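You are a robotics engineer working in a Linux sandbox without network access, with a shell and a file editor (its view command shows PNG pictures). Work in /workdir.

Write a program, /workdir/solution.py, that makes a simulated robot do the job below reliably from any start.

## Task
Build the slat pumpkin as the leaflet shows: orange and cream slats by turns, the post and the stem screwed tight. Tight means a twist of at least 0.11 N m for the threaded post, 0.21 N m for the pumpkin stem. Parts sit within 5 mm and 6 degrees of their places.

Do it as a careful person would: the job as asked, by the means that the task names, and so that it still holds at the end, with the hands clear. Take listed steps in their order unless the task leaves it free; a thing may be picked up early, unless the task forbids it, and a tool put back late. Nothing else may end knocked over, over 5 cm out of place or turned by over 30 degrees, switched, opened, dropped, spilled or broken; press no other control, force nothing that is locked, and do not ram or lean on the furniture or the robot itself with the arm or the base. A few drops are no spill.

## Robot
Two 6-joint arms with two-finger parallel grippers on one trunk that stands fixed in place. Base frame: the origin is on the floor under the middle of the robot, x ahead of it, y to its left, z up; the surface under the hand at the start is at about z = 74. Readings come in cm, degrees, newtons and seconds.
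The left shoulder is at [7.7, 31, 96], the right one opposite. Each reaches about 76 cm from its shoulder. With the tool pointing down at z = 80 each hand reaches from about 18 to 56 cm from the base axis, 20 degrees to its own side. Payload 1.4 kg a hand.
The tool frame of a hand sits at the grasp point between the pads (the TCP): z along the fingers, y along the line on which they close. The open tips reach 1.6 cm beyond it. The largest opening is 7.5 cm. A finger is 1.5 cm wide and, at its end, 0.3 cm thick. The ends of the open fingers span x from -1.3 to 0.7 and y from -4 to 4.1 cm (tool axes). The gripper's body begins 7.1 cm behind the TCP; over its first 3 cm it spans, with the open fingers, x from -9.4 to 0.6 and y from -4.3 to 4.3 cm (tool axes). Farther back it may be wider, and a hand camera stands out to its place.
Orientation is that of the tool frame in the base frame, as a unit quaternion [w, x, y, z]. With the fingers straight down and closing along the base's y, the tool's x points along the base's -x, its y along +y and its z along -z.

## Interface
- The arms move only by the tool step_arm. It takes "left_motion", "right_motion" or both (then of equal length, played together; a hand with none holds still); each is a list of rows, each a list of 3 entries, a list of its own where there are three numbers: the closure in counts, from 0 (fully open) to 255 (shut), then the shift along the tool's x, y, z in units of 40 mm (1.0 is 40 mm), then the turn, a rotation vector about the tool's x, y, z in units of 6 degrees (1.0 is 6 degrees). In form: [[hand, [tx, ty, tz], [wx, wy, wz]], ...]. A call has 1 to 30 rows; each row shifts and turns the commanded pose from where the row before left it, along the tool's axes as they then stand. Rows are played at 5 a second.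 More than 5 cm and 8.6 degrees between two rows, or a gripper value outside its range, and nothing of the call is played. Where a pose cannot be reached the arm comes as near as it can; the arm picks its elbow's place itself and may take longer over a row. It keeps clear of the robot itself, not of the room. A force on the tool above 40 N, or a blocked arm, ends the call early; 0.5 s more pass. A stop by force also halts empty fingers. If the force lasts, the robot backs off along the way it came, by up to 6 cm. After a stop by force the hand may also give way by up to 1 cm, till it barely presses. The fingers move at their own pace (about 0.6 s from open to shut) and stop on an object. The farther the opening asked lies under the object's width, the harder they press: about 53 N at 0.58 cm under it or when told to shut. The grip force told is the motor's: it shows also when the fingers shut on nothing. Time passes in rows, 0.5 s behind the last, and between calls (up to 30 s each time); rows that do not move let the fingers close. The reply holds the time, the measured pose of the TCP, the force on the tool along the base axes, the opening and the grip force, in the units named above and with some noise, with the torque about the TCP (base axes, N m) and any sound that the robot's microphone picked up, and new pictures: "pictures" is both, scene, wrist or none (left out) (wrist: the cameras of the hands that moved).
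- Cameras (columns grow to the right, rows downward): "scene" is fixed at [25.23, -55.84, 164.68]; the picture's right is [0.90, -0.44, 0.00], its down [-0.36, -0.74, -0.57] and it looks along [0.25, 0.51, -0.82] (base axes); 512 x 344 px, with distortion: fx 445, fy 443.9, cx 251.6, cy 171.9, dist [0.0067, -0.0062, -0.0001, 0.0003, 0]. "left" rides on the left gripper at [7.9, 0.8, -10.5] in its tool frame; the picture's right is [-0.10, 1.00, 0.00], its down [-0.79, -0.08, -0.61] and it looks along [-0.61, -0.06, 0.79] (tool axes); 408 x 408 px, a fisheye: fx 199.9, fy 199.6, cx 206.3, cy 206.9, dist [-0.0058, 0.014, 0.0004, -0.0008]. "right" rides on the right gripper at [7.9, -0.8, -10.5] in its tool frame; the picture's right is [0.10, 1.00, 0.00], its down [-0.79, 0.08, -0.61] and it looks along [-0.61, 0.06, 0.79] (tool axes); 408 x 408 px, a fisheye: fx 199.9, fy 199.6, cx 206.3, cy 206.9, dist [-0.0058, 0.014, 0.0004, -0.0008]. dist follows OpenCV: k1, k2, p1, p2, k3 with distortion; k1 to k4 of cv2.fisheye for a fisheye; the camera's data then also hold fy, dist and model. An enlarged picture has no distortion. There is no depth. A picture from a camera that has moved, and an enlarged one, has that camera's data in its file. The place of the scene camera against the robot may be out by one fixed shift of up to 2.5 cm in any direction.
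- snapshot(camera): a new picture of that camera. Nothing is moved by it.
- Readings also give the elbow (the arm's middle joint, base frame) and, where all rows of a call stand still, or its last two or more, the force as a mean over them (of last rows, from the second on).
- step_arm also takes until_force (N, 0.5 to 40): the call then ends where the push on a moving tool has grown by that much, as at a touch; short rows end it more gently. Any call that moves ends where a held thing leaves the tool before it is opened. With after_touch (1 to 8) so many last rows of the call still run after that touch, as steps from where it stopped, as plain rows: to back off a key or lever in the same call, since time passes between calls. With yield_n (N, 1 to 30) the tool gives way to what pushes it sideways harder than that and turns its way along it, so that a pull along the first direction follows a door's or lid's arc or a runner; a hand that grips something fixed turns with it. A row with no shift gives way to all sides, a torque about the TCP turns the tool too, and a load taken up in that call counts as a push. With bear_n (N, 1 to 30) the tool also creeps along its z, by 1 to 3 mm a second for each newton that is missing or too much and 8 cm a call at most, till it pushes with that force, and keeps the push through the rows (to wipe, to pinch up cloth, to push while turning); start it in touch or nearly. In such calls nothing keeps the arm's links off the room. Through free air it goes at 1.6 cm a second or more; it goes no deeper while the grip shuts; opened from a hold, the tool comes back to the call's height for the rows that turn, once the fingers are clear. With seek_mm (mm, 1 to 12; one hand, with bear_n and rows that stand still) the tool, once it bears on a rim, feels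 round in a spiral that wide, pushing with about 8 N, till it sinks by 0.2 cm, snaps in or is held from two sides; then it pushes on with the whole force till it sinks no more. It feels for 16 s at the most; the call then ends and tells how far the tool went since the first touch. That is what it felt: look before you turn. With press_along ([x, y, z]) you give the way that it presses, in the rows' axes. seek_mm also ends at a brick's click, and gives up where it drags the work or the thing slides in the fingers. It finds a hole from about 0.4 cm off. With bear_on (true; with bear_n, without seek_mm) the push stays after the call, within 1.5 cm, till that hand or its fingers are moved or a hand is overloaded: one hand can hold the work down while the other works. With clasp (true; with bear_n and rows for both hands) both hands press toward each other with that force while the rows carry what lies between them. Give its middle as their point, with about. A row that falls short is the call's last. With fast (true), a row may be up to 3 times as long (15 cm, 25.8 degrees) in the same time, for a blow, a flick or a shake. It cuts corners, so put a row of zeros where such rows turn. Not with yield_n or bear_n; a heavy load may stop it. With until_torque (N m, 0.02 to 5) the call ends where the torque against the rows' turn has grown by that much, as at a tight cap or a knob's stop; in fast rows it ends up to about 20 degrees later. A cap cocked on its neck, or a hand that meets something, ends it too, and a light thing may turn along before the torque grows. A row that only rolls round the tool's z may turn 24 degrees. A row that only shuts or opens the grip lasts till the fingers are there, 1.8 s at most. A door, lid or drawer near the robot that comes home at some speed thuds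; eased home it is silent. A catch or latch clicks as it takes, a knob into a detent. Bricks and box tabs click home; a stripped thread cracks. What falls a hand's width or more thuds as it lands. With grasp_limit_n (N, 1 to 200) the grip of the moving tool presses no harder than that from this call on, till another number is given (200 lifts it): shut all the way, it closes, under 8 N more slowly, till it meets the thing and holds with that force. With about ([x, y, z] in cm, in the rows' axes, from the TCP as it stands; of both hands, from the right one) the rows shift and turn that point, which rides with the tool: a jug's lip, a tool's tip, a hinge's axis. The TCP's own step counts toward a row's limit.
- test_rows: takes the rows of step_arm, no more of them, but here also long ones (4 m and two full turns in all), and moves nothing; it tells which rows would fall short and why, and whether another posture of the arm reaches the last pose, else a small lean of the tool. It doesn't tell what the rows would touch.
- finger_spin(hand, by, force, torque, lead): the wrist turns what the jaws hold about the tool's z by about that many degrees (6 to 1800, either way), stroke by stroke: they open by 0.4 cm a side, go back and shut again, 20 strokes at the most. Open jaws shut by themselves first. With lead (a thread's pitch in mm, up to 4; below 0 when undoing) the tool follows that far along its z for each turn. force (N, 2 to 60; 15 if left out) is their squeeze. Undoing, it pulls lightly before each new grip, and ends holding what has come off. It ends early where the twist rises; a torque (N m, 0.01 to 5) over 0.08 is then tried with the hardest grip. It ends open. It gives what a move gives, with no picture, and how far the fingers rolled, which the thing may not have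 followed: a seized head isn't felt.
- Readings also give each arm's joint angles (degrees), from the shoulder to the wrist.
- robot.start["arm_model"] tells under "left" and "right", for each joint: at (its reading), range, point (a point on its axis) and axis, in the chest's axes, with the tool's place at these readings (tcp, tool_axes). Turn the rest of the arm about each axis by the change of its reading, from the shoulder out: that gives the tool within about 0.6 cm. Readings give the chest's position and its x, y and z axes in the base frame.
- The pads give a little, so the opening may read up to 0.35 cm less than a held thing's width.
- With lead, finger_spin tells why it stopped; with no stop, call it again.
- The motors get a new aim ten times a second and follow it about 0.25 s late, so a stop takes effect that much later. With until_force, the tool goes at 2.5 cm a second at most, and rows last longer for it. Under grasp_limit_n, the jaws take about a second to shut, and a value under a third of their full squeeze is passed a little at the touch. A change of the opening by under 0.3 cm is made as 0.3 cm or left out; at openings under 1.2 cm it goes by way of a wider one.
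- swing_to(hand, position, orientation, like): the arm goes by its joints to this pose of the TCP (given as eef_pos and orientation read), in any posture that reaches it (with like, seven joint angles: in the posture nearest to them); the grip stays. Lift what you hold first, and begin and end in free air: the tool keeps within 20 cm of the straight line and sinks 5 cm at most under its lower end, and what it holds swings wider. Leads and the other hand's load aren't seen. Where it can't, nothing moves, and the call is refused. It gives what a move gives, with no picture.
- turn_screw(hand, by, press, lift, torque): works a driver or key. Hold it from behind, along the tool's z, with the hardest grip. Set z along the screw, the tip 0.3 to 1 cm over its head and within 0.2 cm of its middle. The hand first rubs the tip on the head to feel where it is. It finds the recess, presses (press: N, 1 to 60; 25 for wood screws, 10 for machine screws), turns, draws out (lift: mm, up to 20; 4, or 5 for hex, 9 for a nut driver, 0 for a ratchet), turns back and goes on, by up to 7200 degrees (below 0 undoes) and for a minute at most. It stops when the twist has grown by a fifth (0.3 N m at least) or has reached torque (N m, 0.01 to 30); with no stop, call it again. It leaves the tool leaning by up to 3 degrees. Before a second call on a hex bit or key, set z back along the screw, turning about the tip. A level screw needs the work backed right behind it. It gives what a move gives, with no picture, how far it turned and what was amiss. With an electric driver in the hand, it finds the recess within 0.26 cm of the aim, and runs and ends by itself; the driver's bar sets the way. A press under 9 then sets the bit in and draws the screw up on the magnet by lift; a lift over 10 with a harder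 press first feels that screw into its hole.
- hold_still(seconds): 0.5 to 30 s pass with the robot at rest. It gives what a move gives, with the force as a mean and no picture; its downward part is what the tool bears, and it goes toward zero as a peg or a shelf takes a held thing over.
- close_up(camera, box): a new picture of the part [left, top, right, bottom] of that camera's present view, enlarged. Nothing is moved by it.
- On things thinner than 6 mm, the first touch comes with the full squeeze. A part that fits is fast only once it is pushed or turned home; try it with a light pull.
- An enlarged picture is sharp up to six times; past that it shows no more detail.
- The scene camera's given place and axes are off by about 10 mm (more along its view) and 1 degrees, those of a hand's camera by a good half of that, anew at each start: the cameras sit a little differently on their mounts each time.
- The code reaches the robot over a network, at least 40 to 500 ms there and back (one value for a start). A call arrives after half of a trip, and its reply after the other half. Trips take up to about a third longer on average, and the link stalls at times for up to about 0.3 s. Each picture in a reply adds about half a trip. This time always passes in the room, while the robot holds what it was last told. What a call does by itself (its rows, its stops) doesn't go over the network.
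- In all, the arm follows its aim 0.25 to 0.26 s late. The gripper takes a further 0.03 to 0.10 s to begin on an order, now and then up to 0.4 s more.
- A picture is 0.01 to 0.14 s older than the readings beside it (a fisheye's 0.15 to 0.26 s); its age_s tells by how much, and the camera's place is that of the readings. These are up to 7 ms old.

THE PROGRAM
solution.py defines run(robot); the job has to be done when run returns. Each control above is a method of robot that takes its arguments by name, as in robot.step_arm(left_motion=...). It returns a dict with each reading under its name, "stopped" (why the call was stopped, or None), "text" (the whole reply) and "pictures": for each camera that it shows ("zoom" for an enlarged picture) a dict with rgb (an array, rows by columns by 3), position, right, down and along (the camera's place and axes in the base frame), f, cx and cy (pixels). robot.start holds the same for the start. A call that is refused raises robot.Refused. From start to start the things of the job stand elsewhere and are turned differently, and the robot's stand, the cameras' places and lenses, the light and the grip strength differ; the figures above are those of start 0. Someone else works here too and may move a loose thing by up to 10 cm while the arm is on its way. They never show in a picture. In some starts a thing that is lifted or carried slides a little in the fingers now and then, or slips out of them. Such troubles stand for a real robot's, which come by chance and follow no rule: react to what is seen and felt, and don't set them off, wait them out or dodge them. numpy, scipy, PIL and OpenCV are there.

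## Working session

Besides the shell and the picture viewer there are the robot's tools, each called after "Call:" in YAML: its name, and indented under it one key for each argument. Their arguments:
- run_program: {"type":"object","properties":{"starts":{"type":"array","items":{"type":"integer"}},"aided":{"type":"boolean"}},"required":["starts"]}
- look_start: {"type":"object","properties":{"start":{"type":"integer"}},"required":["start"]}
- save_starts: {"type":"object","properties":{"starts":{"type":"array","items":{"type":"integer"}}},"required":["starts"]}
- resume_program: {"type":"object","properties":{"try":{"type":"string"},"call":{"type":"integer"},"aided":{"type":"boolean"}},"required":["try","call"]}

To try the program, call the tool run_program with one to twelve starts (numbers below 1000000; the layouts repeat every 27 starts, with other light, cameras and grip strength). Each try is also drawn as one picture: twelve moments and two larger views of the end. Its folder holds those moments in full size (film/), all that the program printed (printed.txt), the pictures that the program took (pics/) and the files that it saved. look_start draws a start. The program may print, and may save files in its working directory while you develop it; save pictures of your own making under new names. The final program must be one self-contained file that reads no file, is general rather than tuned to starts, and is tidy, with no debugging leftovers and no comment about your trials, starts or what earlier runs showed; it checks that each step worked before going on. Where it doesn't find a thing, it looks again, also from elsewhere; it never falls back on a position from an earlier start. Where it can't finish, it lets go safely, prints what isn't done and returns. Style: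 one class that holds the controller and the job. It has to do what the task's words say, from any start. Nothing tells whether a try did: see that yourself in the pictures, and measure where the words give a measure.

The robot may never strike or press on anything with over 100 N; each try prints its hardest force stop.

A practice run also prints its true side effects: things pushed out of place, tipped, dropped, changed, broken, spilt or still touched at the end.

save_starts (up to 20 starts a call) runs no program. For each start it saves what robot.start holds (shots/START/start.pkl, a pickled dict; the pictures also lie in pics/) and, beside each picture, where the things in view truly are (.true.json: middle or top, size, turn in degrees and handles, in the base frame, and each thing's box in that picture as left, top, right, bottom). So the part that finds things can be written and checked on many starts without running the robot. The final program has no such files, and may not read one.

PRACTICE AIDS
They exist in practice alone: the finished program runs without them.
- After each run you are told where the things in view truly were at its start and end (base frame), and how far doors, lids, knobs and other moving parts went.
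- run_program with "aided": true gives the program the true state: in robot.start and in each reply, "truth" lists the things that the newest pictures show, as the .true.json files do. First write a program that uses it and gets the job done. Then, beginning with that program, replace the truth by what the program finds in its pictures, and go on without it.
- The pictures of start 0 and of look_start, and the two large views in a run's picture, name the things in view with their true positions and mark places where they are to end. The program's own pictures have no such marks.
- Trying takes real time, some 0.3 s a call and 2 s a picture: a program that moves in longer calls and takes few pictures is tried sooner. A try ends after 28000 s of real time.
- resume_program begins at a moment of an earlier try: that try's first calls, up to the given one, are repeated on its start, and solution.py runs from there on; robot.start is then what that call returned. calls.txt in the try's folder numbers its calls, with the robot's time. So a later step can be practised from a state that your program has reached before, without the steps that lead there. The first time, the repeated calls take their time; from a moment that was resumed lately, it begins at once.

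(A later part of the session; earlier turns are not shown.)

Call:
run_program:
  starts: [0,1,13,21]
  aided: true

```text
start 0: the program ran to its end; ended at 188 s after 106 calls; force stops 0; side effects: none; picture: runs/028_start0/film.png
truly, at the start (base frame, cm): slotted disc middle [55.1, 7.0, 75.8], turned -20.0 degrees; orange pumpkin slat middle [50.5, 38.7, 81.7], turned 0.0 degrees; cream pumpkin slat middle [50.5, 34.6, 81.7], turned 0.0 degrees; orange pumpkin slat middle [50.5, -16.4, 81.7], turned 0.0 degrees; cream pumpkin slat middle [50.5, 26.4, 81.7], turned 0.0 degrees; orange pumpkin slat middle [50.5, 30.5, 81.7], turned 0.0 degrees; cream pumpkin slat middle [50.5, -12.3, 81.7], turned 0.0 degrees; orange pumpkin slat middle [50.5, 22.3, 81.7], turned 0.0 degrees; cream pumpkin slat middle [50.5, -28.7, 81.7], turned 0.0 degrees; orange pumpkin slat middle [50.5, -24.6, 81.7], turned 0.0 degrees; cream pumpkin slat middle [50.5, -20.5, 81.7], turned 0.0 degrees; leaf cap middle [54.0, -35.3, 75.1], turned -166.0 degrees; threaded post middle [62.5, 25.0, 82.2], turned -90.0 degrees; pumpkin stem middle [68.1, 14.3, 76.4], turned -114.0 degrees; cone pick middle [22.5, -61.5, 78.1], turned -90.0 degrees; rose pick middle [30.8, -61.4, 77.0], turned -90.0 degrees
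truly, at the end (base frame, cm): slotted disc middle [33.2, 0.4, 75.8], turned -18.0 degrees; orange pumpkin slat middle [50.5, 38.7, 81.7], turned 0.0 degrees; cream pumpkin slat middle [50.5, 34.6, 81.7], turned 0.0 degrees; orange pumpkin slat middle [50.5, -16.4, 81.7], turned 0.0 degrees; cream pumpkin slat middle [50.5, 26.4, 81.7], turned 0.0 degrees; orange pumpkin slat middle [50.5, 30.5, 81.7], turned 0.0 degrees; cream pumpkin slat middle [50.5, -12.3, 81.7], turned 0.0 degrees; orange pumpkin slat middle [50.5, 22.3, 81.7], turned 0.0 degrees; cream pumpkin slat middle [50.5, -28.7, 81.7], turned 0.0 degrees; orange pumpkin slat middle [50.5, -24.6, 81.7], turned 0.0 degrees; cream pumpkin slat middle [50.5, -20.5, 81.7], turned 0.0 degrees; leaf cap middle [54.0, -35.3, 75.1], turned -166.0 degrees; threaded post middle [33.3, 9.8, 76.7], turned -167.0 degrees; pumpkin stem middle [68.1, 14.3, 76.4], turned -114.0 degrees; cone pick middle [22.5, -61.5, 78.1], turned -90.0 degrees; rose pick middle [30.8, -61.4, 77.0], turned -90.0 degrees
EXC aim[5]-arm.motors[5])-0.45)*0.175,2),self.disc[:2,3],'z',self.hand(arm)[2,3].round(2),'F',self.reading[arm.name+'_force'],'M',self.reading[arm.name+'_moment'],self.width(arm)); return t
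  File "solution.py", line 1140, in twist
    raise RuntimeError('nothing to turn')
RuntimeError: nothing to turn

start 1: the program ran to its end; ended at 199 s after 110 calls; force stops 0; side effects: none; picture: runs/028_start1/film.png
truly, at the start (base frame, cm): slotted disc middle [57.4, 0.0, 75.8], turned 2.0 degrees; orange pumpkin slat middle [50.5, 33.7, 81.7], turned 0.0 degrees; cream pumpkin slat middle [50.5, 29.6, 81.7], turned 0.0 degrees; orange pumpkin slat middle [50.5, -21.4, 81.7], turned 0.0 degrees; cream pumpkin slat middle [50.5, 21.4, 81.7], turned 0.0 degrees; orange pumpkin slat middle [50.5, 25.5, 81.7], turned 0.0 degrees; cream pumpkin slat middle [50.5, -17.3, 81.7], turned 0.0 degrees; orange pumpkin slat middle [50.5, 17.3, 81.7], turned 0.0 degrees; cream pumpkin slat middle [50.5, -33.7, 81.7], turned 0.0 degrees; orange pumpkin slat middle [50.5, -29.6, 81.7], turned 0.0 degrees; cream pumpkin slat middle [50.5, -25.5, 81.7], turned 0.0 degrees; leaf cap middle [63.7, -14.1, 75.1], turned -9.0 degrees; threaded post middle [62.5, 20.0, 82.2], turned -90.0 degrees; pumpkin stem middle [69.3, 2.8, 76.4], turned -97.0 degrees; bow tie joiner middle [45.5, 46.9, 75.6], turned -90.0 degrees; bow tie joiner middle [45.5, 53.3, 75.6], turned -90.0 degrees
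truly, at the end (base frame, cm): slotted disc middle [33.6, 0.0, 75.8], turned 16.0 degrees; orange pumpkin slat middle [50.5, 33.7, 81.7], turned 0.0 degrees; cream pumpkin slat middle [50.5, 29.6, 81.7], turned 0.0 degrees; orange pumpkin slat middle [50.5, -21.4, 81.7], turned 0.0 degrees; cream pumpkin slat middle [50.5, 21.4, 81.7], turned 0.0 degrees; orange pumpkin slat middle [50.5, 25.5, 81.7], turned 0.0 degrees; cream pumpkin slat middle [50.5, -17.3, 81.7], turned 0.0 degrees; orange pumpkin slat middle [50.5, 17.3, 81.7], turned 0.0 degrees; cream pumpkin slat middle [50.5, -33.7, 81.7], turned 0.0 degrees; orange pumpkin slat middle [50.5, -29.6, 81.7], turned 0.0 degrees; cream pumpkin slat middle [50.5, -25.5, 81.7], turned 0.0 degrees; leaf cap middle [63.7, -14.1, 75.1], turned -9.0 degrees; threaded post middle [25.0, 0.1, 76.9], turned 58.0 degrees; pumpkin stem middle [69.3, 2.8, 76.4], turned -97.0 degrees; cone pick middle [22.5, -66.5, 78.1], turned -90.0 degrees; rose pick middle [30.8, -66.4, 77.0], turned -90.0 degrees
EXC aim[5]-arm.motors[5])-0.45)*0.175,2),self.disc[:2,3],'z',self.hand(arm)[2,3].round(2),'F',self.reading[arm.name+'_force'],'M',self.reading[arm.name+'_moment'],self.width(arm)); return t
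  File "solution.py", line 1140, in twist
    raise RuntimeError('nothing to turn')
RuntimeError: nothing to turn

start 13: the program ran to its end; ended at 195 s after 119 calls; force stops 0; side effects: pk post is still touched; picture: runs/028_start13/film.png
truly, at the start (base frame, cm): slotted disc middle [50.9, -5.5, 75.8], turned -77.0 degrees; orange pumpkin slat middle [50.5, 28.7, 81.7], turned 0.0 degrees; cream pumpkin slat middle [50.5, 24.6, 81.7], turned 0.0 degrees; orange pumpkin slat middle [50.5, -26.4, 81.7], turned 0.0 degrees; cream pumpkin slat middle [50.5, 16.4, 81.7], turned 0.0 degrees; orange pumpkin slat middle [50.5, 20.5, 81.7], turned 0.0 degrees; cream pumpkin slat middle [50.5, -22.3, 81.7], turned 0.0 degrees; orange pumpkin slat middle [50.5, 12.3, 81.7], turned 0.0 degrees; cream pumpkin slat middle [50.5, -38.7, 81.7], turned 0.0 degrees; orange pumpkin slat middle [50.5, -34.6, 81.7], turned 0.0 degrees; cream pumpkin slat middle [50.5, -30.5, 81.7], turned 0.0 degrees; leaf cap middle [67.6, -6.2, 75.1], turned -89.0 degrees; threaded post middle [62.5, 15.0, 82.2], turned -90.0 degrees; pumpkin stem middle [65.1, 4.7, 76.4], turned -45.0 degrees; bow tie joiner middle [45.5, 41.9, 75.6], turned -90.0 degrees; bow tie joiner middle [45.5, 48.3, 75.6], turned -90.0 degrees
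truly, at the end (base frame, cm): slotted disc middle [33.0, -0.5, 75.8], turned -91.0 degrees; orange pumpkin slat middle [50.5, 28.7, 81.7], turned 0.0 degrees; cream pumpkin slat middle [50.5, 24.6, 81.7], turned 0.0 degrees; orange pumpkin slat middle [50.5, -26.4, 81.7], turned 0.0 degrees; cream pumpkin slat middle [50.5, 16.4, 81.7], turned 0.0 degrees; orange pumpkin slat middle [50.5, 20.5, 81.7], turned 0.0 degrees; cream pumpkin slat middle [50.5, -22.3, 81.7], turned 0.0 degrees; orange pumpkin slat middle [50.5, 12.3, 81.7], turned 0.0 degrees; cream pumpkin slat middle [50.5, -38.7, 81.7], turned 0.0 degrees; orange pumpkin slat middle [50.5, -34.6, 81.7], turned 0.0 degrees; cream pumpkin slat middle [50.5, -30.5, 81.7], turned 0.0 degrees; leaf cap middle [67.6, -6.2, 75.1], turned -89.0 degrees; pumpkin stem middle [65.1, 4.7, 76.4], turned -45.0 degrees; cone pick middle [22.5, -71.5, 78.1], turned -90.0 degrees; rose pick middle [30.8, -71.4, 77.0], turned -90.0 degrees; dahlia pick middle [38.6, -71.6, 76.8], turned -90.0 degrees
EXC aim[5]-arm.motors[5])-0.45)*0.175,2),self.disc[:2,3],'z',self.hand(arm)[2,3].round(2),'F',self.reading[arm.name+'_force'],'M',self.reading[arm.name+'_moment'],self.width(arm)); return t
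  File "solution.py", line 1140, in twist
    raise RuntimeError('nothing to turn')
RuntimeError: nothing to turn

start 21: the program ran to its end; ended at 168 s after 100 calls; force stops 0; side effects: none; picture: runs/028_start21/film.png
truly, at the start (base frame, cm): slotted disc middle [41.8, 12.5, 75.8], turned 95.0 degrees; orange pumpkin slat middle [50.5, 38.7, 81.7], turned 0.0 degrees; cream pumpkin slat middle [50.5, 34.6, 81.7], turned 0.0 degrees; orange pumpkin slat middle [50.5, -16.4, 81.7], turned 0.0 degrees; cream pumpkin slat middle [50.5, 26.4, 81.7], turned 0.0 degrees; orange pumpkin slat middle [50.5, 30.5, 81.7], turned 0.0 degrees; cream pumpkin slat middle [50.5, -12.3, 81.7], turned 0.0 degrees; orange pumpkin slat middle [50.5, 22.3, 81.7], turned 0.0 degrees; cream pumpkin slat middle [50.5, -28.7, 81.7], turned 0.0 degrees; orange pumpkin slat middle [50.5, -24.6, 81.7], turned 0.0 degrees; cream pumpkin slat middle [50.5, -20.5, 81.7], turned 0.0 degrees; leaf cap middle [65.7, -19.3, 75.1], turned 86.0 degrees; threaded post middle [62.5, 25.0, 82.2], turned -90.0 degrees; pumpkin stem middle [58.7, 15.9, 76.4], turned 67.0 degrees; cone pick middle [22.5, -61.5, 78.1], turned -90.0 degrees; rose pick middle [30.8, -61.4, 77.0], turned -90.0 degrees
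truly, at the end (base frame, cm): slotted disc middle [33.3, 0.7, 75.8], turned 94.0 degrees; orange pumpkin slat middle [50.5, 38.7, 81.7], turned 0.0 degrees; cream pumpkin slat middle [50.5, 34.6, 81.7], turned 0.0 degrees; orange pumpkin slat middle [50.5, -16.4, 81.7], turned 0.0 degrees; cream pumpkin slat middle [50.5, 26.4, 81.7], turned 0.0 degrees; orange pumpkin slat middle [50.5, 30.5, 81.7], turned 0.0 degrees; cream pumpkin slat middle [50.5, -12.3, 81.7], turned 0.0 degrees; orange pumpkin slat middle [50.5, 22.3, 81.7], turned 0.0 degrees; cream pumpkin slat middle [50.5, -28.7, 81.7], turned 0.0 degrees; orange pumpkin slat middle [50.5, -24.6, 81.7], turned 0.0 degrees; cream pumpkin slat middle [50.5, -20.5, 81.7], turned 0.0 degrees; leaf cap middle [65.7, -19.3, 75.1], turned 86.0 degrees; threaded post middle [31.1, 9.7, 76.8], turned -158.0 degrees; pumpkin stem middle [58.7, 15.9, 76.4], turned 67.0 degrees; cone pick middle [22.5, -61.5, 78.1], turned -90.0 degrees; rose pick middle [30.8, -61.4, 77.0], turned -90.0 degrees
EXC aim[5]-arm.motors[5])-0.45)*0.175,2),self.disc[:2,3],'z',self.hand(arm)[2,3].round(2),'F',self.reading[arm.name+'_force'],'M',self.reading[arm.name+'_moment'],self.width(arm)); return t
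  File "solution.py", line 1140, in twist
    raise RuntimeError('nothing to turn')
RuntimeError: nothing to turn
```

```bash
cd /workdir/dev; wc -l [a-z]_*.py; cat a_head.py
```

```text
  498 a_head.py
  341 b_core.py
  128 c_disc.py
  255 d_parts.py
  151 e_slats.py
   34 f_job.py
   93 z_dev.py
 1500 total
"""Builds the slat pumpkin: disc, post, five orange slats, five cream slats, leaf cap, stem.

Lengths are in cm and angles in degrees. Poses are 4 x 4 matrices in the base frame.
"""
from types import SimpleNamespace

import cv2
import numpy as np
from scipy.optimize import least_squares
from scipy.spatial.transform import Rotation

# The arms.
JOINTS = [0, 1, 3, 4, 5, 6]                                 # the real ones among the seven readings
FRICTION = np.array([0.27, 0.8, 0.65, 0.65, 0.66, 0.45])    # how far a moving joint trails its aim
STIFFNESS = np.array([1.4, 1.4, 1.4, 0.175, 0.175, 0.175])  # N m for a degree between aim and motor
SLACK = np.array([0.16, 0.07, 0.02, 0.02, 0.06, 0.05])      # how far a link trails its motor
FINGER_END = (0.68, 0.16, 1.58)                             # tool x, y beyond the pad, z
FINGER_HULL = [(x, y, z) for z, back, thick in ((1.7, -1.3, 0.4), (-7.0, -5.0, 2.2))
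               for x in (back, 0.75) for y in (0.0, thick)]
CAMERA_PLACE = (7.92, 0.75, -10.46)                         # on the left hand; the right is mirrored
UP = np.array([0.0, 0.0, 1.0])

# The kit.
TABLE, TABLE_END = 74.0, 75.0                               # its height, and the x at which the leaflet stands
DISC_TOP = 76.4
DISC_RADIUS = 7.4
SLOT_INNER, SLOT_OUTER, SLOT_WIDTH = 2.38, 5.02, 0.64
POST_RADIUS, POST_LENGTH, STUD_RADIUS = 0.95, 13.0, 0.4
LOWER_STUD, UPPER_STUD = 1.2, 2.3                           # how far they stand out of the disc and the post
STUD_TIP = POST_LENGTH + UPPER_STUD
RACK_TOP, RACK_PITCH = 76.0, 4.1
SLAT_CORNERS = [                                            # from the disc's axis and top, without the tab
    (1.12, 0.0), (6.32, 0.0), (7.32, 0.55), (8.17, 1.55), (8.82, 3.1), (9.22, 4.9), (9.32, 6.5), (9.17, 8.3),
    (8.72, 9.7), (8.12, 10.8), (7.32, 11.7), (6.42, 12.3), (5.52, 12.55), (4.62, 12.45), (3.72, 12.1),
    (3.02, 11.6), (1.9, 11.6), (1.9, 12.4), (1.57, 12.8), (1.12, 12.8)]
TAB_CORNER = np.array([4.85, 0.0, -1.3])                    # the outer end of the tab's underside
CAP_RADIUS, CAP_HEIGHT, CAP_HOLLOW, CAP_HOLE = 2.7, 2.2, 1.0, 0.45
LEAF_CORNERS = [(2.6, -0.6), (3.35, -1.45), (4.65, -1.6), (6.1, -0.8), (7.1, 0.0),
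                (6.1, 0.8), (4.65, 1.6), (3.35, 1.45), (2.6, 0.6)]
STEM_PROFILE = [(1.5, 0.0), (1.5, 1.45), (1.3, 2.6), (1.3, 4.1), (1.42, 4.6), (1.22, 4.8)]

# The way of working.
WORK_SPOT, WORK_YAW = np.array([32.0, 0.0, DISC_TOP]), 18.0  # here the two hands reach all ten slots
LEFT_FIRST = [5, 6, 7, 1, 0, 9, 8, 2, 3, 4]                 # the slots, by how well the left hand reaches them
PECKS = [(0, 0)] * 3 + [(0.24, yaw) for yaw in (0, 180, 60, 240, 120, 300)]  # how far and which way from a stud
SLAT_GRIP, SLAT_PITCH = np.array([5.8, 0.0, 10.2]), 23.0    # where the fingers take a slat, and their lean
HIGH = 99.0                                                 # a height at which a hand may cross the table
CLEAR = 93.0                                                # a height above all that stands on the table


def turn(vector):
    """The rotation matrix of a rotation vector."""
    return cv2.Rodrigues(np.radians(np.asarray(vector, float)))[0]


def turn_vector(rotation):
    return np.degrees(Rotation.from_matrix(rotation[:3, :3]).as_rotvec())


def frame(place=(0, 0, 0), rotation=None):
    pose = np.eye(4)
    pose[:3, 3] = place
    if rotation is not None:
        pose[:3, :3] = rotation
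    return pose


def upright(place, yaw=0.0):
    return frame(place, turn([0, 0, yaw]))


def tool_pose(place, yaw, pitch):
    """Fingers down, leaning forward by pitch, with the camera looking along the heading yaw."""
    return frame(place, turn([0, 0, yaw]) @ turn([0, -pitch, 0]) @ np.diag([-1.0, 1.0, -1.0]))


def inverse(pose):
    return frame(-pose[:3, :3].T @ pose[:3, 3], pose[:3, :3].T)


def carry(pose, points):
    return np.asarray(points, float) @ pose[:3, :3].T + pose[:3, 3]


def shifted(pose, shift):
    return frame(pose[:3, 3] + shift, pose[:3, :3])


def turned(pose, vector, pivot):
    """The pose turned about a point; both are given in the base frame."""
    rotation = turn(vector)
    return frame(pivot + rotation @ (pose[:3, 3] - pivot), rotation @ pose[:3, :3])


def nudged(pose, step):
    """The pose after a small shift and turn along its own axes."""
    return pose @ frame(step[:3], turn(step[3:]))


def gap(pose, goal):
    """The shift and the turn that lead from one pose to another, along the base axes."""
    return np.r_[goal[:3, 3] - pose[:3, 3], turn_vector(goal[:3, :3] @ pose[:3, :3].T)]


def heading(vector):
    return np.degrees(np.arctan2(vector[1], vector[0]))


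def outward(yaw):
    return np.array([np.cos(np.radians(yaw)), np.sin(np.radians(yaw)), 0.0])


def wrap(angle, period=360.0):
    return (angle + period / 2) % period - period / 2


def length(vector):
    return float(np.linalg.norm(vector))


def circle(middle, radius, count=16):
    return np.asarray(middle, float) + radius * np.array([outward(a) for a in np.arange(count) * 360 / count])


def tool_at(arm, angles, jacobian=False):
    """Forward kinematics; on request also the tool's motion for a degree of each joint."""
    rotation, shift, axes, points = np.eye(3), np.zeros(3), [], []
    for axis, point, change in zip(arm.axes, arm.points, angles - arm.rest):
        axes.append(rotation @ axis)
        points.append(rotation @ point + shift)
        rotation = rotation @ turn(axis * change)
        shift = points[-1] - rotation @ point
    pose = frame(shift, rotation) @ arm.rest_pose
    if not jacobian:
        return pose
    axes = np.array(axes)
    return pose, np.vstack([np.radians(np.cross(axes, pose[:3, 3] - np.array(points))).T, axes.T])


def angles_for(arm, goal, near):
    """Inverse kinematics; None where the pose is out of the arm's reach."""
    angles = np.array(near, float)
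    for _ in range(40):
        pose, jacobian = tool_at(arm, angles, True)
        miss = gap(pose, goal)
        if np.abs(miss).max() < 1e-3:
            return angles
        step = np.linalg.solve(jacobian.T @ jacobian + 1e-4 * np.eye(6), jacobian.T @ miss)
        angles += step * min(1.0, 20 / np.abs(step).max())
        angles[2] = max(angles[2], 14.0)
    return None


def droop(arm, angles):
    """How far the hand's weight bends the two wrist joints past their motors."""
    pose, jacobian = tool_at(arm, angles, True)
    lever = pose[:3, :3] @ [-3.9, 0.0, -12.0]
    sinking = -(np.degrees(jacobian[2]) + np.cross(jacobian[3:].T, lever)[:, 2])
    torque = 0.12 * sinking
    return np.array([0, 0, 0, 0.43, 0, 0]) * torque + np.array([0, 0, 0, 0.25, 0.16, 0]) * np.tanh(torque / 0.1)


def make_view(picture, pose=None):
    """A picture with its lens and the pose of its camera."""
    if pose is None:
        axes = np.array([picture['right'], picture['down'], picture['along']], float).T
        pose = frame(picture['position'], Rotation.from_matrix(axes).as_matrix())
    rgb = np.asarray(picture['rgb'], np.float32)
    return SimpleNamespace(
        rgb=rgb, hidden=np.zeros(rgb.shape[:2], np.uint8), pose=pose, model=picture.get('model'),
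        focal=np.array([picture['f'], picture.get('fy', picture['f'])], float),
        centre=np.array([picture['cx'], picture['cy']], float),
        bend=np.array(picture.get('dist', [0, 0, 0, 0]), float))


def project(view, points):
    local = (np.asarray(points, float) - view.pose[:3, 3]) @ view.pose[:3, :3]
    k = view.bend
    if view.model == 'fisheye':
        aside = np.hypot(local[..., :1], local[..., 1:2]) + 1e-9
        angle = np.arctan2(aside, local[..., 2:])
        a = angle ** 2
        flat = local[..., :2] / aside * angle * (1 + a * (k[0] + a * (k[1] + a * (k[2] + a * k[3]))))
    else:
        flat = local[..., :2] / np.maximum(local[..., 2:], 1e-3)
        a = np.minimum((flat ** 2).sum(-1, keepdims=True), 2.0)
        flat = flat * (1 + a * (k[0] + a * k[1]))
    return flat * view.focal + view.centre


def in_picture(view, pixels, margin=2):
    height, width = view.rgb.shape[:2]
    inside = ((pixels >= margin) & (pixels <= [width - 1 - margin, height - 1 - margin])).all(-1)
    if view.model == 'fisheye':
        inside &= np.linalg.norm(pixels - view.centre, axis=-1) < 1.08 * view.focal[0]
    return inside


def sample(image, pixels):
    flat = pixels.reshape(-1, 2).astype(np.float32)
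    padded = np.vstack([flat, np.zeros((-len(flat) % 1024, 2), np.float32)]).reshape(-1, 1024, 2)
    values = cv2.remap(image, padded[..., 0], padded[..., 1], cv2.INTER_LINEAR, borderMode=cv2.BORDER_REPLICATE)
    return values.reshape((-1,) + image.shape[2:])[:len(flat)].reshape(pixels.shape[:-1] + image.shape[2:])


def level_grid(middle, half, step):
    """A square of points on a level plane, x along the rows and y along the columns."""
    marks = np.arange(-round(half / step), round(half / step) + 1) * step
    x, y = np.meshgrid(marks, marks, indexing='ij')
    return np.asarray(middle, float) + np.stack([x, y, 0 * x], -1)


def slot_pattern(yaw, step, scale):
    grid = level_grid([0, 0, 0], 6.0, step) / scale
    radius = np.hypot(grid[..., 0], grid[..., 1])
    off = np.radians(wrap(np.degrees(np.arctan2(grid[..., 1], grid[..., 0])) - yaw, 36))
    along, across = radius * np.cos(off), np.abs(radius * np.sin(off))
    slots = (along > SLOT_INNER) & (along < SLOT_OUTER) & (across < SLOT_WIDTH / 2 + 0.03)
    slots = cv2.GaussianBlur(slots.astype(np.float32), (0, 0), 0.12 / step)
    face = (radius > 1.2) & (radius < 5.9)
    return ((slots - slots[face].mean()) * face).astype(np.float32)


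def find_slots(view, middle, half, step=0.12):
    """Searches a level square for the disc's ten dark slots. Gives a score and the disc's pose."""
    grid = level_grid(middle, half + 6.0, step)
    pixels = project(view, grid)
    grey = sample(view.rgb.mean(-1), pixels)
    kernel = cv2.getStructuringElement(cv2.MORPH_ELLIPSE, (int(1.4 / step) | 1,) * 2)
    dark = np.clip(1 - (grey + 3) / (cv2.morphologyEx(grey, cv2.MORPH_CLOSE, kernel) + 3), 0, 0.6)
    dark = (dark * in_picture(view, pixels)).astype(np.float32)
    best, eye = (-1.0, None), view.pose[:3, 3]
    for scale in (0.93, 1.0, 1.07):
        for yaw in np.arange(0.0, 36.0, 3.0):
            pattern = slot_pattern(yaw, step, scale)
            match = cv2.matchTemplate(dark, pattern, cv2.TM_CCORR) / np.maximum(pattern, 0).sum()
            row, column = np.unravel_index(match.argmax(), match.shape)
            if match[row, column] > best[0]:
                place = grid[row + len(pattern) // 2, column + len(pattern) // 2]
                best = float(match[row, column]), upright(eye + (place - eye) / scale, yaw)
    return best


def solid(rings, spacing=0.45):
    """The edges of a solid, given as level rings of corners that run counter-clockwise, from the bottom up.

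    There is a row for each point on the edges, with its place, the way along the edge and the
    normals of the two faces that meet there.
    """
    rings = np.array(rings, float)
    sides, rises = np.roll(rings, -1, 1) - rings, rings[1:] - rings[:-1]
    walls = np.cross(sides[:-1], rises)
    walls /= np.linalg.norm(walls, axis=2, keepdims=True)
    faces = np.concatenate([0 * rings[:1] - UP, walls, 0 * rings[:1] + UP])
    rows = []

    def edge(start, span, first, second):
        count = max(1, round(length(span) / spacing))
        rows.extend([start + span * (k + 0.5) / count, span / length(span), first, second] for k in range(count))

    for level, corner in np.ndindex(rings.shape[:2]):
        edge(rings[level, corner], sides[level, corner], faces[level, corner], faces[level + 1, corner])
        if level < len(walls):
            edge(rings[level, corner], rises[level, corner], walls[level, corner], walls[level, corner - 1])
    return np.array(rows)


def prism(corners, low, high, spacing=0.45):
    return solid([[(x, y, z) for x, y in corners] for z in (low, high)], spacing)


def rod(profile, sides=24, spacing=0.45):
    """The edges of a turned part, from its radius at each height."""
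    return solid([circle([0, 0, z], radius, sides) for radius, z in profile], spacing)


def moved_edges(pose, edges):
    edges = edges @ pose[:3, :3].T
    edges[:, 0] += pose[:3, 3]
    return edges


def slot_edges(slots):
    """The rims of these slots of the disc, in the form that prism gives."""
    rows = []
    for slot in slots:
        rims = [([along, side * SLOT_WIDTH / 2, 0], [0, side, 0])
                for along in np.linspace(SLOT_INNER + 0.25, SLOT_OUTER - 0.25, 7) for side in (1, -1)]
        rims += [([along, across, 0], [side, 0, 0])
                 for across in (-0.13, 0.0, 0.13) for along, side in ((SLOT_INNER, -1), (SLOT_OUTER, 1))]
        rows += [np.array([point, np.cross(way, UP), UP + 0.01 * np.array(way), -UP]) @ turn([0, 0, 36 * slot]).T
                 for point, way in rims]
    return np.array(rows)


def on_outline(edges, eye):
    """Which points of the edges lie on the thing's outline, seen from eye (in the thing's frame)."""
    rays = eye[..., None, :] - edges[:, 0]
    return (rays * edges[:, 2]).sum(-1) * (rays * edges[:, 3]).sum(-1) < 0


def tints(view):
    """Brightness, red against blue and green against both, on a scale that the light does not change."""
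    red, green, blue = np.moveaxis(np.log(view.rgb + 14), -1, 0)
    return np.dstack([(red + green + blue) / 3, 1.2 * (red - blue), 2.0 * green - red - blue])


def cover(view, points):
    """Notes that the picture shows nothing but some other thing within the hull of these points."""
    local = (points - view.pose[:3, 3]) @ view.pose[:3, 2]
    pixels = project(view, points[local > 0.5])
    if len(pixels) > 2:
        hull = cv2.convexHull(np.round(np.clip(pixels, -5000, 5000)).astype(np.int32))
        cv2.fillConvexPoly(view.hidden, hull, 1)
        cv2.polylines(view.hidden, [hull], True, 1, 5)


def in_sight(view, pixels, margin=3):
    columns, rows = np.moveaxis(np.clip(np.round(pixels), 0, np.array(view.hidden.shape[::-1]) - 1).astype(int), -1, 0)
    return in_picture(view, pixels, margin) & (view.hidden[rows, columns] == 0)


def outline_scores(view, edges, poses, blur):
    """For each pose, how well the thing's outline lies on edges of the picture (0 to 1)."""
    poses = np.asarray(poses)
    scale = view.focal[0] / np.median(np.linalg.norm(poses[:, :3, 3] - view.pose[:3, 3], axis=1))
    sigma = max(0.8, blur * scale)
    smooth = cv2.GaussianBlur(tints(view), (0, 0), sigma) * sigma * 2.5
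    slopes = [np.gradient(smooth, axis=axis) for axis in (1, 0)]
    scores = []
    for part in np.array_split(poses, 1 + len(poses) * len(edges) // 400000):
        eyes = np.einsum('mi,mij->mj', view.pose[:3, 3] - part[:, :3, 3], part[:, :3, :3])
        which, edge = np.nonzero(on_outline(edges, eyes))
        points, tangents = np.einsum('nij,nkj->kni', part[which, :3, :3], edges[edge, :2])
        points += part[which, :3, 3]
        pixels = project(view, points)
        along = (project(view, points + 0.01 * tangents) - pixels) * 100 / scale
        weight = np.linalg.norm(along, axis=1) + 1e-9
        x, y = (along / weight[:, None]).T[:, :, None]
        right, down = (sample(slope, pixels) for slope in slopes)
        step = np.linalg.norm(y * right - x * down, axis=1) - 1.5 * np.linalg.norm(x * right + y * down, axis=1)
        seen = weight * in_sight(view, pixels)
        total, whole = np.bincount(which, seen, len(part)), np.bincount(which, weight, len(part))
        scores.append(np.bincount(which, seen * np.tanh(np.maximum(step, 0) / 0.2), len(part))
                      / np.maximum(total, 0.35 * whole + 1e-9))
    return np.concatenate(scores)


def poses_about(pose, x=0.0, y=0.0, yaw=0.0, step=0.2, yaw_step=3.0):
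    """Poses up to so far from this one along its own x and y and about its own z."""
    def marks(reach, step):
        return np.arange(-round(reach / step), round(reach / step) + 1) * step
    poses = np.array([pose @ upright([0, 0, 0], angle) for angle in marks(yaw, yaw_step)])
    shifts = np.array([[a, b, 0] for a in marks(x, step) for b in marks(y, step)]) @ pose[:3, :3].T
    poses = np.repeat(poses[None], len(shifts), 0)
    poses[:, :, :3, 3] += shifts[:, None]
    return poses.reshape(-1, 4, 4)


def trace_edges(view, image, points, normals, tangents, reach):
    """Finds the nearest step in the image beside each point of an outline.

    A grey image has to grow brighter along the normal; in a colour image any step counts.
    Gives the pixels found, the outline's normals in the picture and the steps' heights.
    """
    pixels = project(view, points)
    along = project(view, points + 0.01 * tangents) - pixels
    along /= np.linalg.norm(along, axis=1, keepdims=True) + 1e-12
    across = np.c_[-along[:, 1], along[:, 0]]
    across *= np.where(((project(view, points + 0.01 * normals) - pixels) * across).sum(1) < 0, -1, 1)[:, None]
    marks = np.arange(-reach - 1, reach + 1.01, 0.5)
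    spots = (pixels[:, None, None] + marks[None, :, None, None] * across[:, None, None]
             + np.array([-1.0, 0.0, 1.0])[None, None, :, None] * along[:, None, None])
    profile = sample(image, spots).mean(2)
    steps = profile[:, 2:] - profile[:, :-2]
    if steps.ndim == 3:
        steps = np.linalg.norm(steps, axis=2)
    marks = marks[1:-1]
    peak = np.clip((steps * np.exp(-0.5 * (marks / (1.2 * reach)) ** 2)).argmax(1), 1, len(marks) - 2)
    before, height, after = (steps[np.arange(len(peak)), peak + k] for k in (-1, 0, 1))
    offset = marks[peak] + 0.5 * np.clip(0.5 * (before - after) / np.minimum(before - 2 * height + after, -1e-6), -1, 1)
    return pixels + offset[:, None] * across, across, np.maximum(height, 0)


def fit_outline(view, edges, guess, spread, reaches=(0.3, 0.2, 0.12, 0.12), pivot=(0, 0, 0), dark=False):
    """Fits a thing's pose to the edges in a picture.

    spread tells how far the pose may be from the guess, as a shift along and a turn about the
    thing's own axes at the pivot; dark, that the thing is darker than what lies around it. Gives
    the pose, the share of its outline that lies on an edge and the doubt left in each of the six ways.
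    """
    spread, back = np.asarray(spread, float), frame(-np.asarray(pivot, float))
    guess, edges = guess @ frame(pivot), moved_edges(back, edges)
    image = cv2.GaussianBlur(view.rgb.mean(-1) if dark else view.rgb, (0, 0), 0.7)
    change, share, information = np.zeros(6), 0.0, np.zeros((6, 6))
    for reach in reaches:
        pose = nudged(guess, change)
        outline = edges[on_outline(edges, carry(inverse(pose), view.pose[:3, 3]))]
        outline = outline[in_sight(view, project(view, carry(pose, outline[:, 0])), 5)]
        if len(outline) < 8:
            return pose @ back, 0.0, spread
        points, placed = outline[:, 0], carry(pose, outline[:, 0])
        reach = max(2, round(reach * view.focal[0] / np.median(np.linalg.norm(placed - view.pose[:3, 3], axis=1))))
        normals, tangents = (outline[:, 2] + outline[:, 3]) @ pose[:3, :3].T, outline[:, 1] @ pose[:3, :3].T
        found, across, height = trace_edges(view, image, placed, normals, tangents, reach)
        trust = np.clip(height / (np.percentile(height, 60 if dark else 40) + 1e-6), 0, 1) ** 2

        def misses(step):
            return ((project(view, carry(nudged(guess, step), points)) - found) * across).sum(1)

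        for _ in range(4):
            miss = misses(change)
            jacobian = np.array([(misses(change + 1e-3 * e) - miss) / 1e-3 for e in np.eye(6)]).T
            weight = trust / (1 + (miss / max(0.5, reach / 4)) ** 2)
            information = jacobian.T @ (jacobian * weight[:, None]) + np.diag(spread ** -2)
            change = change - np.linalg.solve(information, jacobian.T @ (weight * miss) + change / spread ** 2)
        share = float(((np.abs(misses(change)) < max(1.0, reach / 4)) & (trust > 0.05)).mean())
    return nudged(guess, change) @ back, share, np.sqrt(np.diag(np.linalg.inv(information)))


def finger_ends(view):
    """The pixels of the two open fingers' ends in an enlarged picture, or None."""
    grey = cv2.GaussianBlur(view.rgb.mean(-1), (0, 0), 0.8)[:200]
    grey = cv2.resize(grey, None, fx=4, fy=4, interpolation=cv2.INTER_CUBIC)
    ends = []
    for start in (0, grey.shape[1] // 2):
        half = grey[:, start:start + grey.shape[1] // 2]
        finger, ground = np.percentile(half[-80:], 5), np.median(half[:half.shape[0] // 2])
        if ground < 1.25 * finger:
            return None
        _, labels, stats, _ = cv2.connectedComponentsWithStats((half < (finger + ground) / 2).astype(np.uint8))
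        rows, columns = np.nonzero(labels == 1 + stats[1:, cv2.CC_STAT_AREA].argmax())
        end = rows < rows.min() + 12
        if rows.min() == 0 or np.ptp(columns[end]) > 80:
            return None
        ends.append([(start + columns[end].mean() + 0.5) / 4 - 0.5, (rows.min() + 0.5) / 4 - 0.5])
    return np.array(ends)


SLAT_EDGES = moved_edges(frame(rotation=turn([90, 0, 0])), prism(SLAT_CORNERS, -0.3, 0.3, 0.6))
SLAT_FOOT_EDGES = prism([(1.12, -0.3), (1.3, -0.3), (1.3, 0.3), (1.12, 0.3)], 0, 12.8, 0.08)
SLAT_FOOT_EDGES = SLAT_FOOT_EDGES[(SLAT_FOOT_EDGES[:, 0, 2] < 0.9) & (SLAT_FOOT_EDGES[:, 0, 0] < 1.31)]
DISC_EDGES = rod([(DISC_RADIUS, TABLE - DISC_TOP), (DISC_RADIUS, -0.2)], 48, 1.0)
POST_EDGES = np.vstack([rod([(POST_RADIUS, 0), (POST_RADIUS, POST_LENGTH)]),
                        rod([(STUD_RADIUS, POST_LENGTH), (STUD_RADIUS, POST_LENGTH + UPPER_STUD)])])
STEM_EDGES = moved_edges(upright([0, 0, 0], 22.5), rod(STEM_PROFILE, 8, 0.3))
CAP_EDGES = np.vstack([rod([(CAP_RADIUS, 0), (CAP_RADIUS, CAP_HEIGHT - 0.1), (CAP_RADIUS - 0.1, CAP_HEIGHT)], 40)] + [
    prism(np.array(LEAF_CORNERS) * side, CAP_HEIGHT - 0.42, CAP_HEIGHT - 0.1) for side in (1, -1)])
STUD_EDGES = np.vstack([rod([(POST_RADIUS, POST_LENGTH - 0.1), (POST_RADIUS, POST_LENGTH)]),
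                        rod([(STUD_RADIUS, POST_LENGTH), (STUD_RADIUS, STUD_TIP - 0.1), (0.3, STUD_TIP)], 16, 0.15)])
SHOULDER_EDGES = np.vstack([moved_edges(upright([0, 0, 0], 36 * slot), SLAT_EDGES[SLAT_EDGES[:, 0, 2] > 11.0])
                            for slot in range(10)])
CAP_SEAT = frame([0, 0, POST_LENGTH - CAP_HOLLOW])

# The loose parts: their edges, and those that show before they are picked up; their tints against
# the table's, and points that show them; the turns in which they look different; the height at
# which they stand; the height of the grip, the fingers' opening for it and their width in it.
POST = SimpleNamespace(name='post', edges=POST_EDGES, shown=POST_EDGES[POST_EDGES[:, 0, 2] > 3.2],
                       tint=(-0.15, 0.45, 0.07), probes=[(0, 0, 5), (0, 0, 8), (0, 0, 11)], turns=[0],
                       level=TABLE + 0.6, grip=12.7, opening=4.5, width=1.8, mouth=0.0)
CAP = SimpleNamespace(name='cap', edges=CAP_EDGES, shown=CAP_EDGES,
                      tint=(-0.35, 0.12, 0.67), probes=circle([0, 0, CAP_HEIGHT], 1.7, 5), turns=range(0, 180, 6),
                      level=TABLE, grip=2.2, opening=7.5, width=5.25, mouth=CAP_HOLLOW)
STEM = SimpleNamespace(name='stem', edges=STEM_EDGES, shown=STEM_EDGES,
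                       tint=(-0.75, 0.34, -0.04), probes=[(0, 0, 1), (0, 0, 2.5), (0, 0, 4)], turns=[0, 15, 30],
                       level=TABLE, grip=3.9, opening=5.0, width=2.5, mouth=0.0)


def locate(view, part, middle, half):
    """Searches a square of the table for a standing part. Gives its pose, or None."""
    places = level_grid([middle[0], middle[1], part.level], half, 0.3).reshape(-1, 3)
    image = cv2.GaussianBlur(tints(view), (0, 0), 1.0)
    around = project(view, level_grid([middle[0], middle[1], TABLE], half + 8, 0.5).reshape(-1, 3))
    around = sample(image, around[in_sight(view, around)])
    if len(around) < 30:
        return None
    table = np.median(around[around[:, 1] <= np.median(around[:, 1])], axis=0)
    pixels = project(view, places[:, None] + part.probes)
    likeness = np.exp(-0.5 * (((sample(image, pixels) - table - part.tint) / [0.4, 0.2, 0.2]) ** 2).sum(-1))
    likeness = (likeness * in_sight(view, pixels)).mean(1) * (places[:, 0] < TABLE_END)
    likely = np.argsort(-likeness)[:12000 // len(part.turns)]
    likely = likely[likeness[likely] > 0.3]
    if not len(likely):
        return None
    poses = np.array([upright(place, yaw) for place in places[likely] for yaw in part.turns])
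    scores = outline_scores(view, part.shown, poses, 0.13) * np.repeat(likeness[likely], len(part.turns)) ** 0.3
    pose, share, _ = fit_outline(view, part.shown, poses[scores.argmax()], [0.5, 0.5, 0.2, 0.4, 0.4, 6])
    return pose if scores.max() > 0.4 and share > 0.5 else None


def slat_redness(view, pose):
    """Tells orange from cream, by the narrow faces along the slat's top."""
    pixels = project(view, carry(pose, [[x, 0, z] for x, z in SLAT_CORNERS[10:]]))
    return float(np.median(sample(tints(view), pixels)[:, 1]))


def closure_for(width):
    return int(round(np.clip(255 * (1 - width / 7.5), 0, 255)))
```

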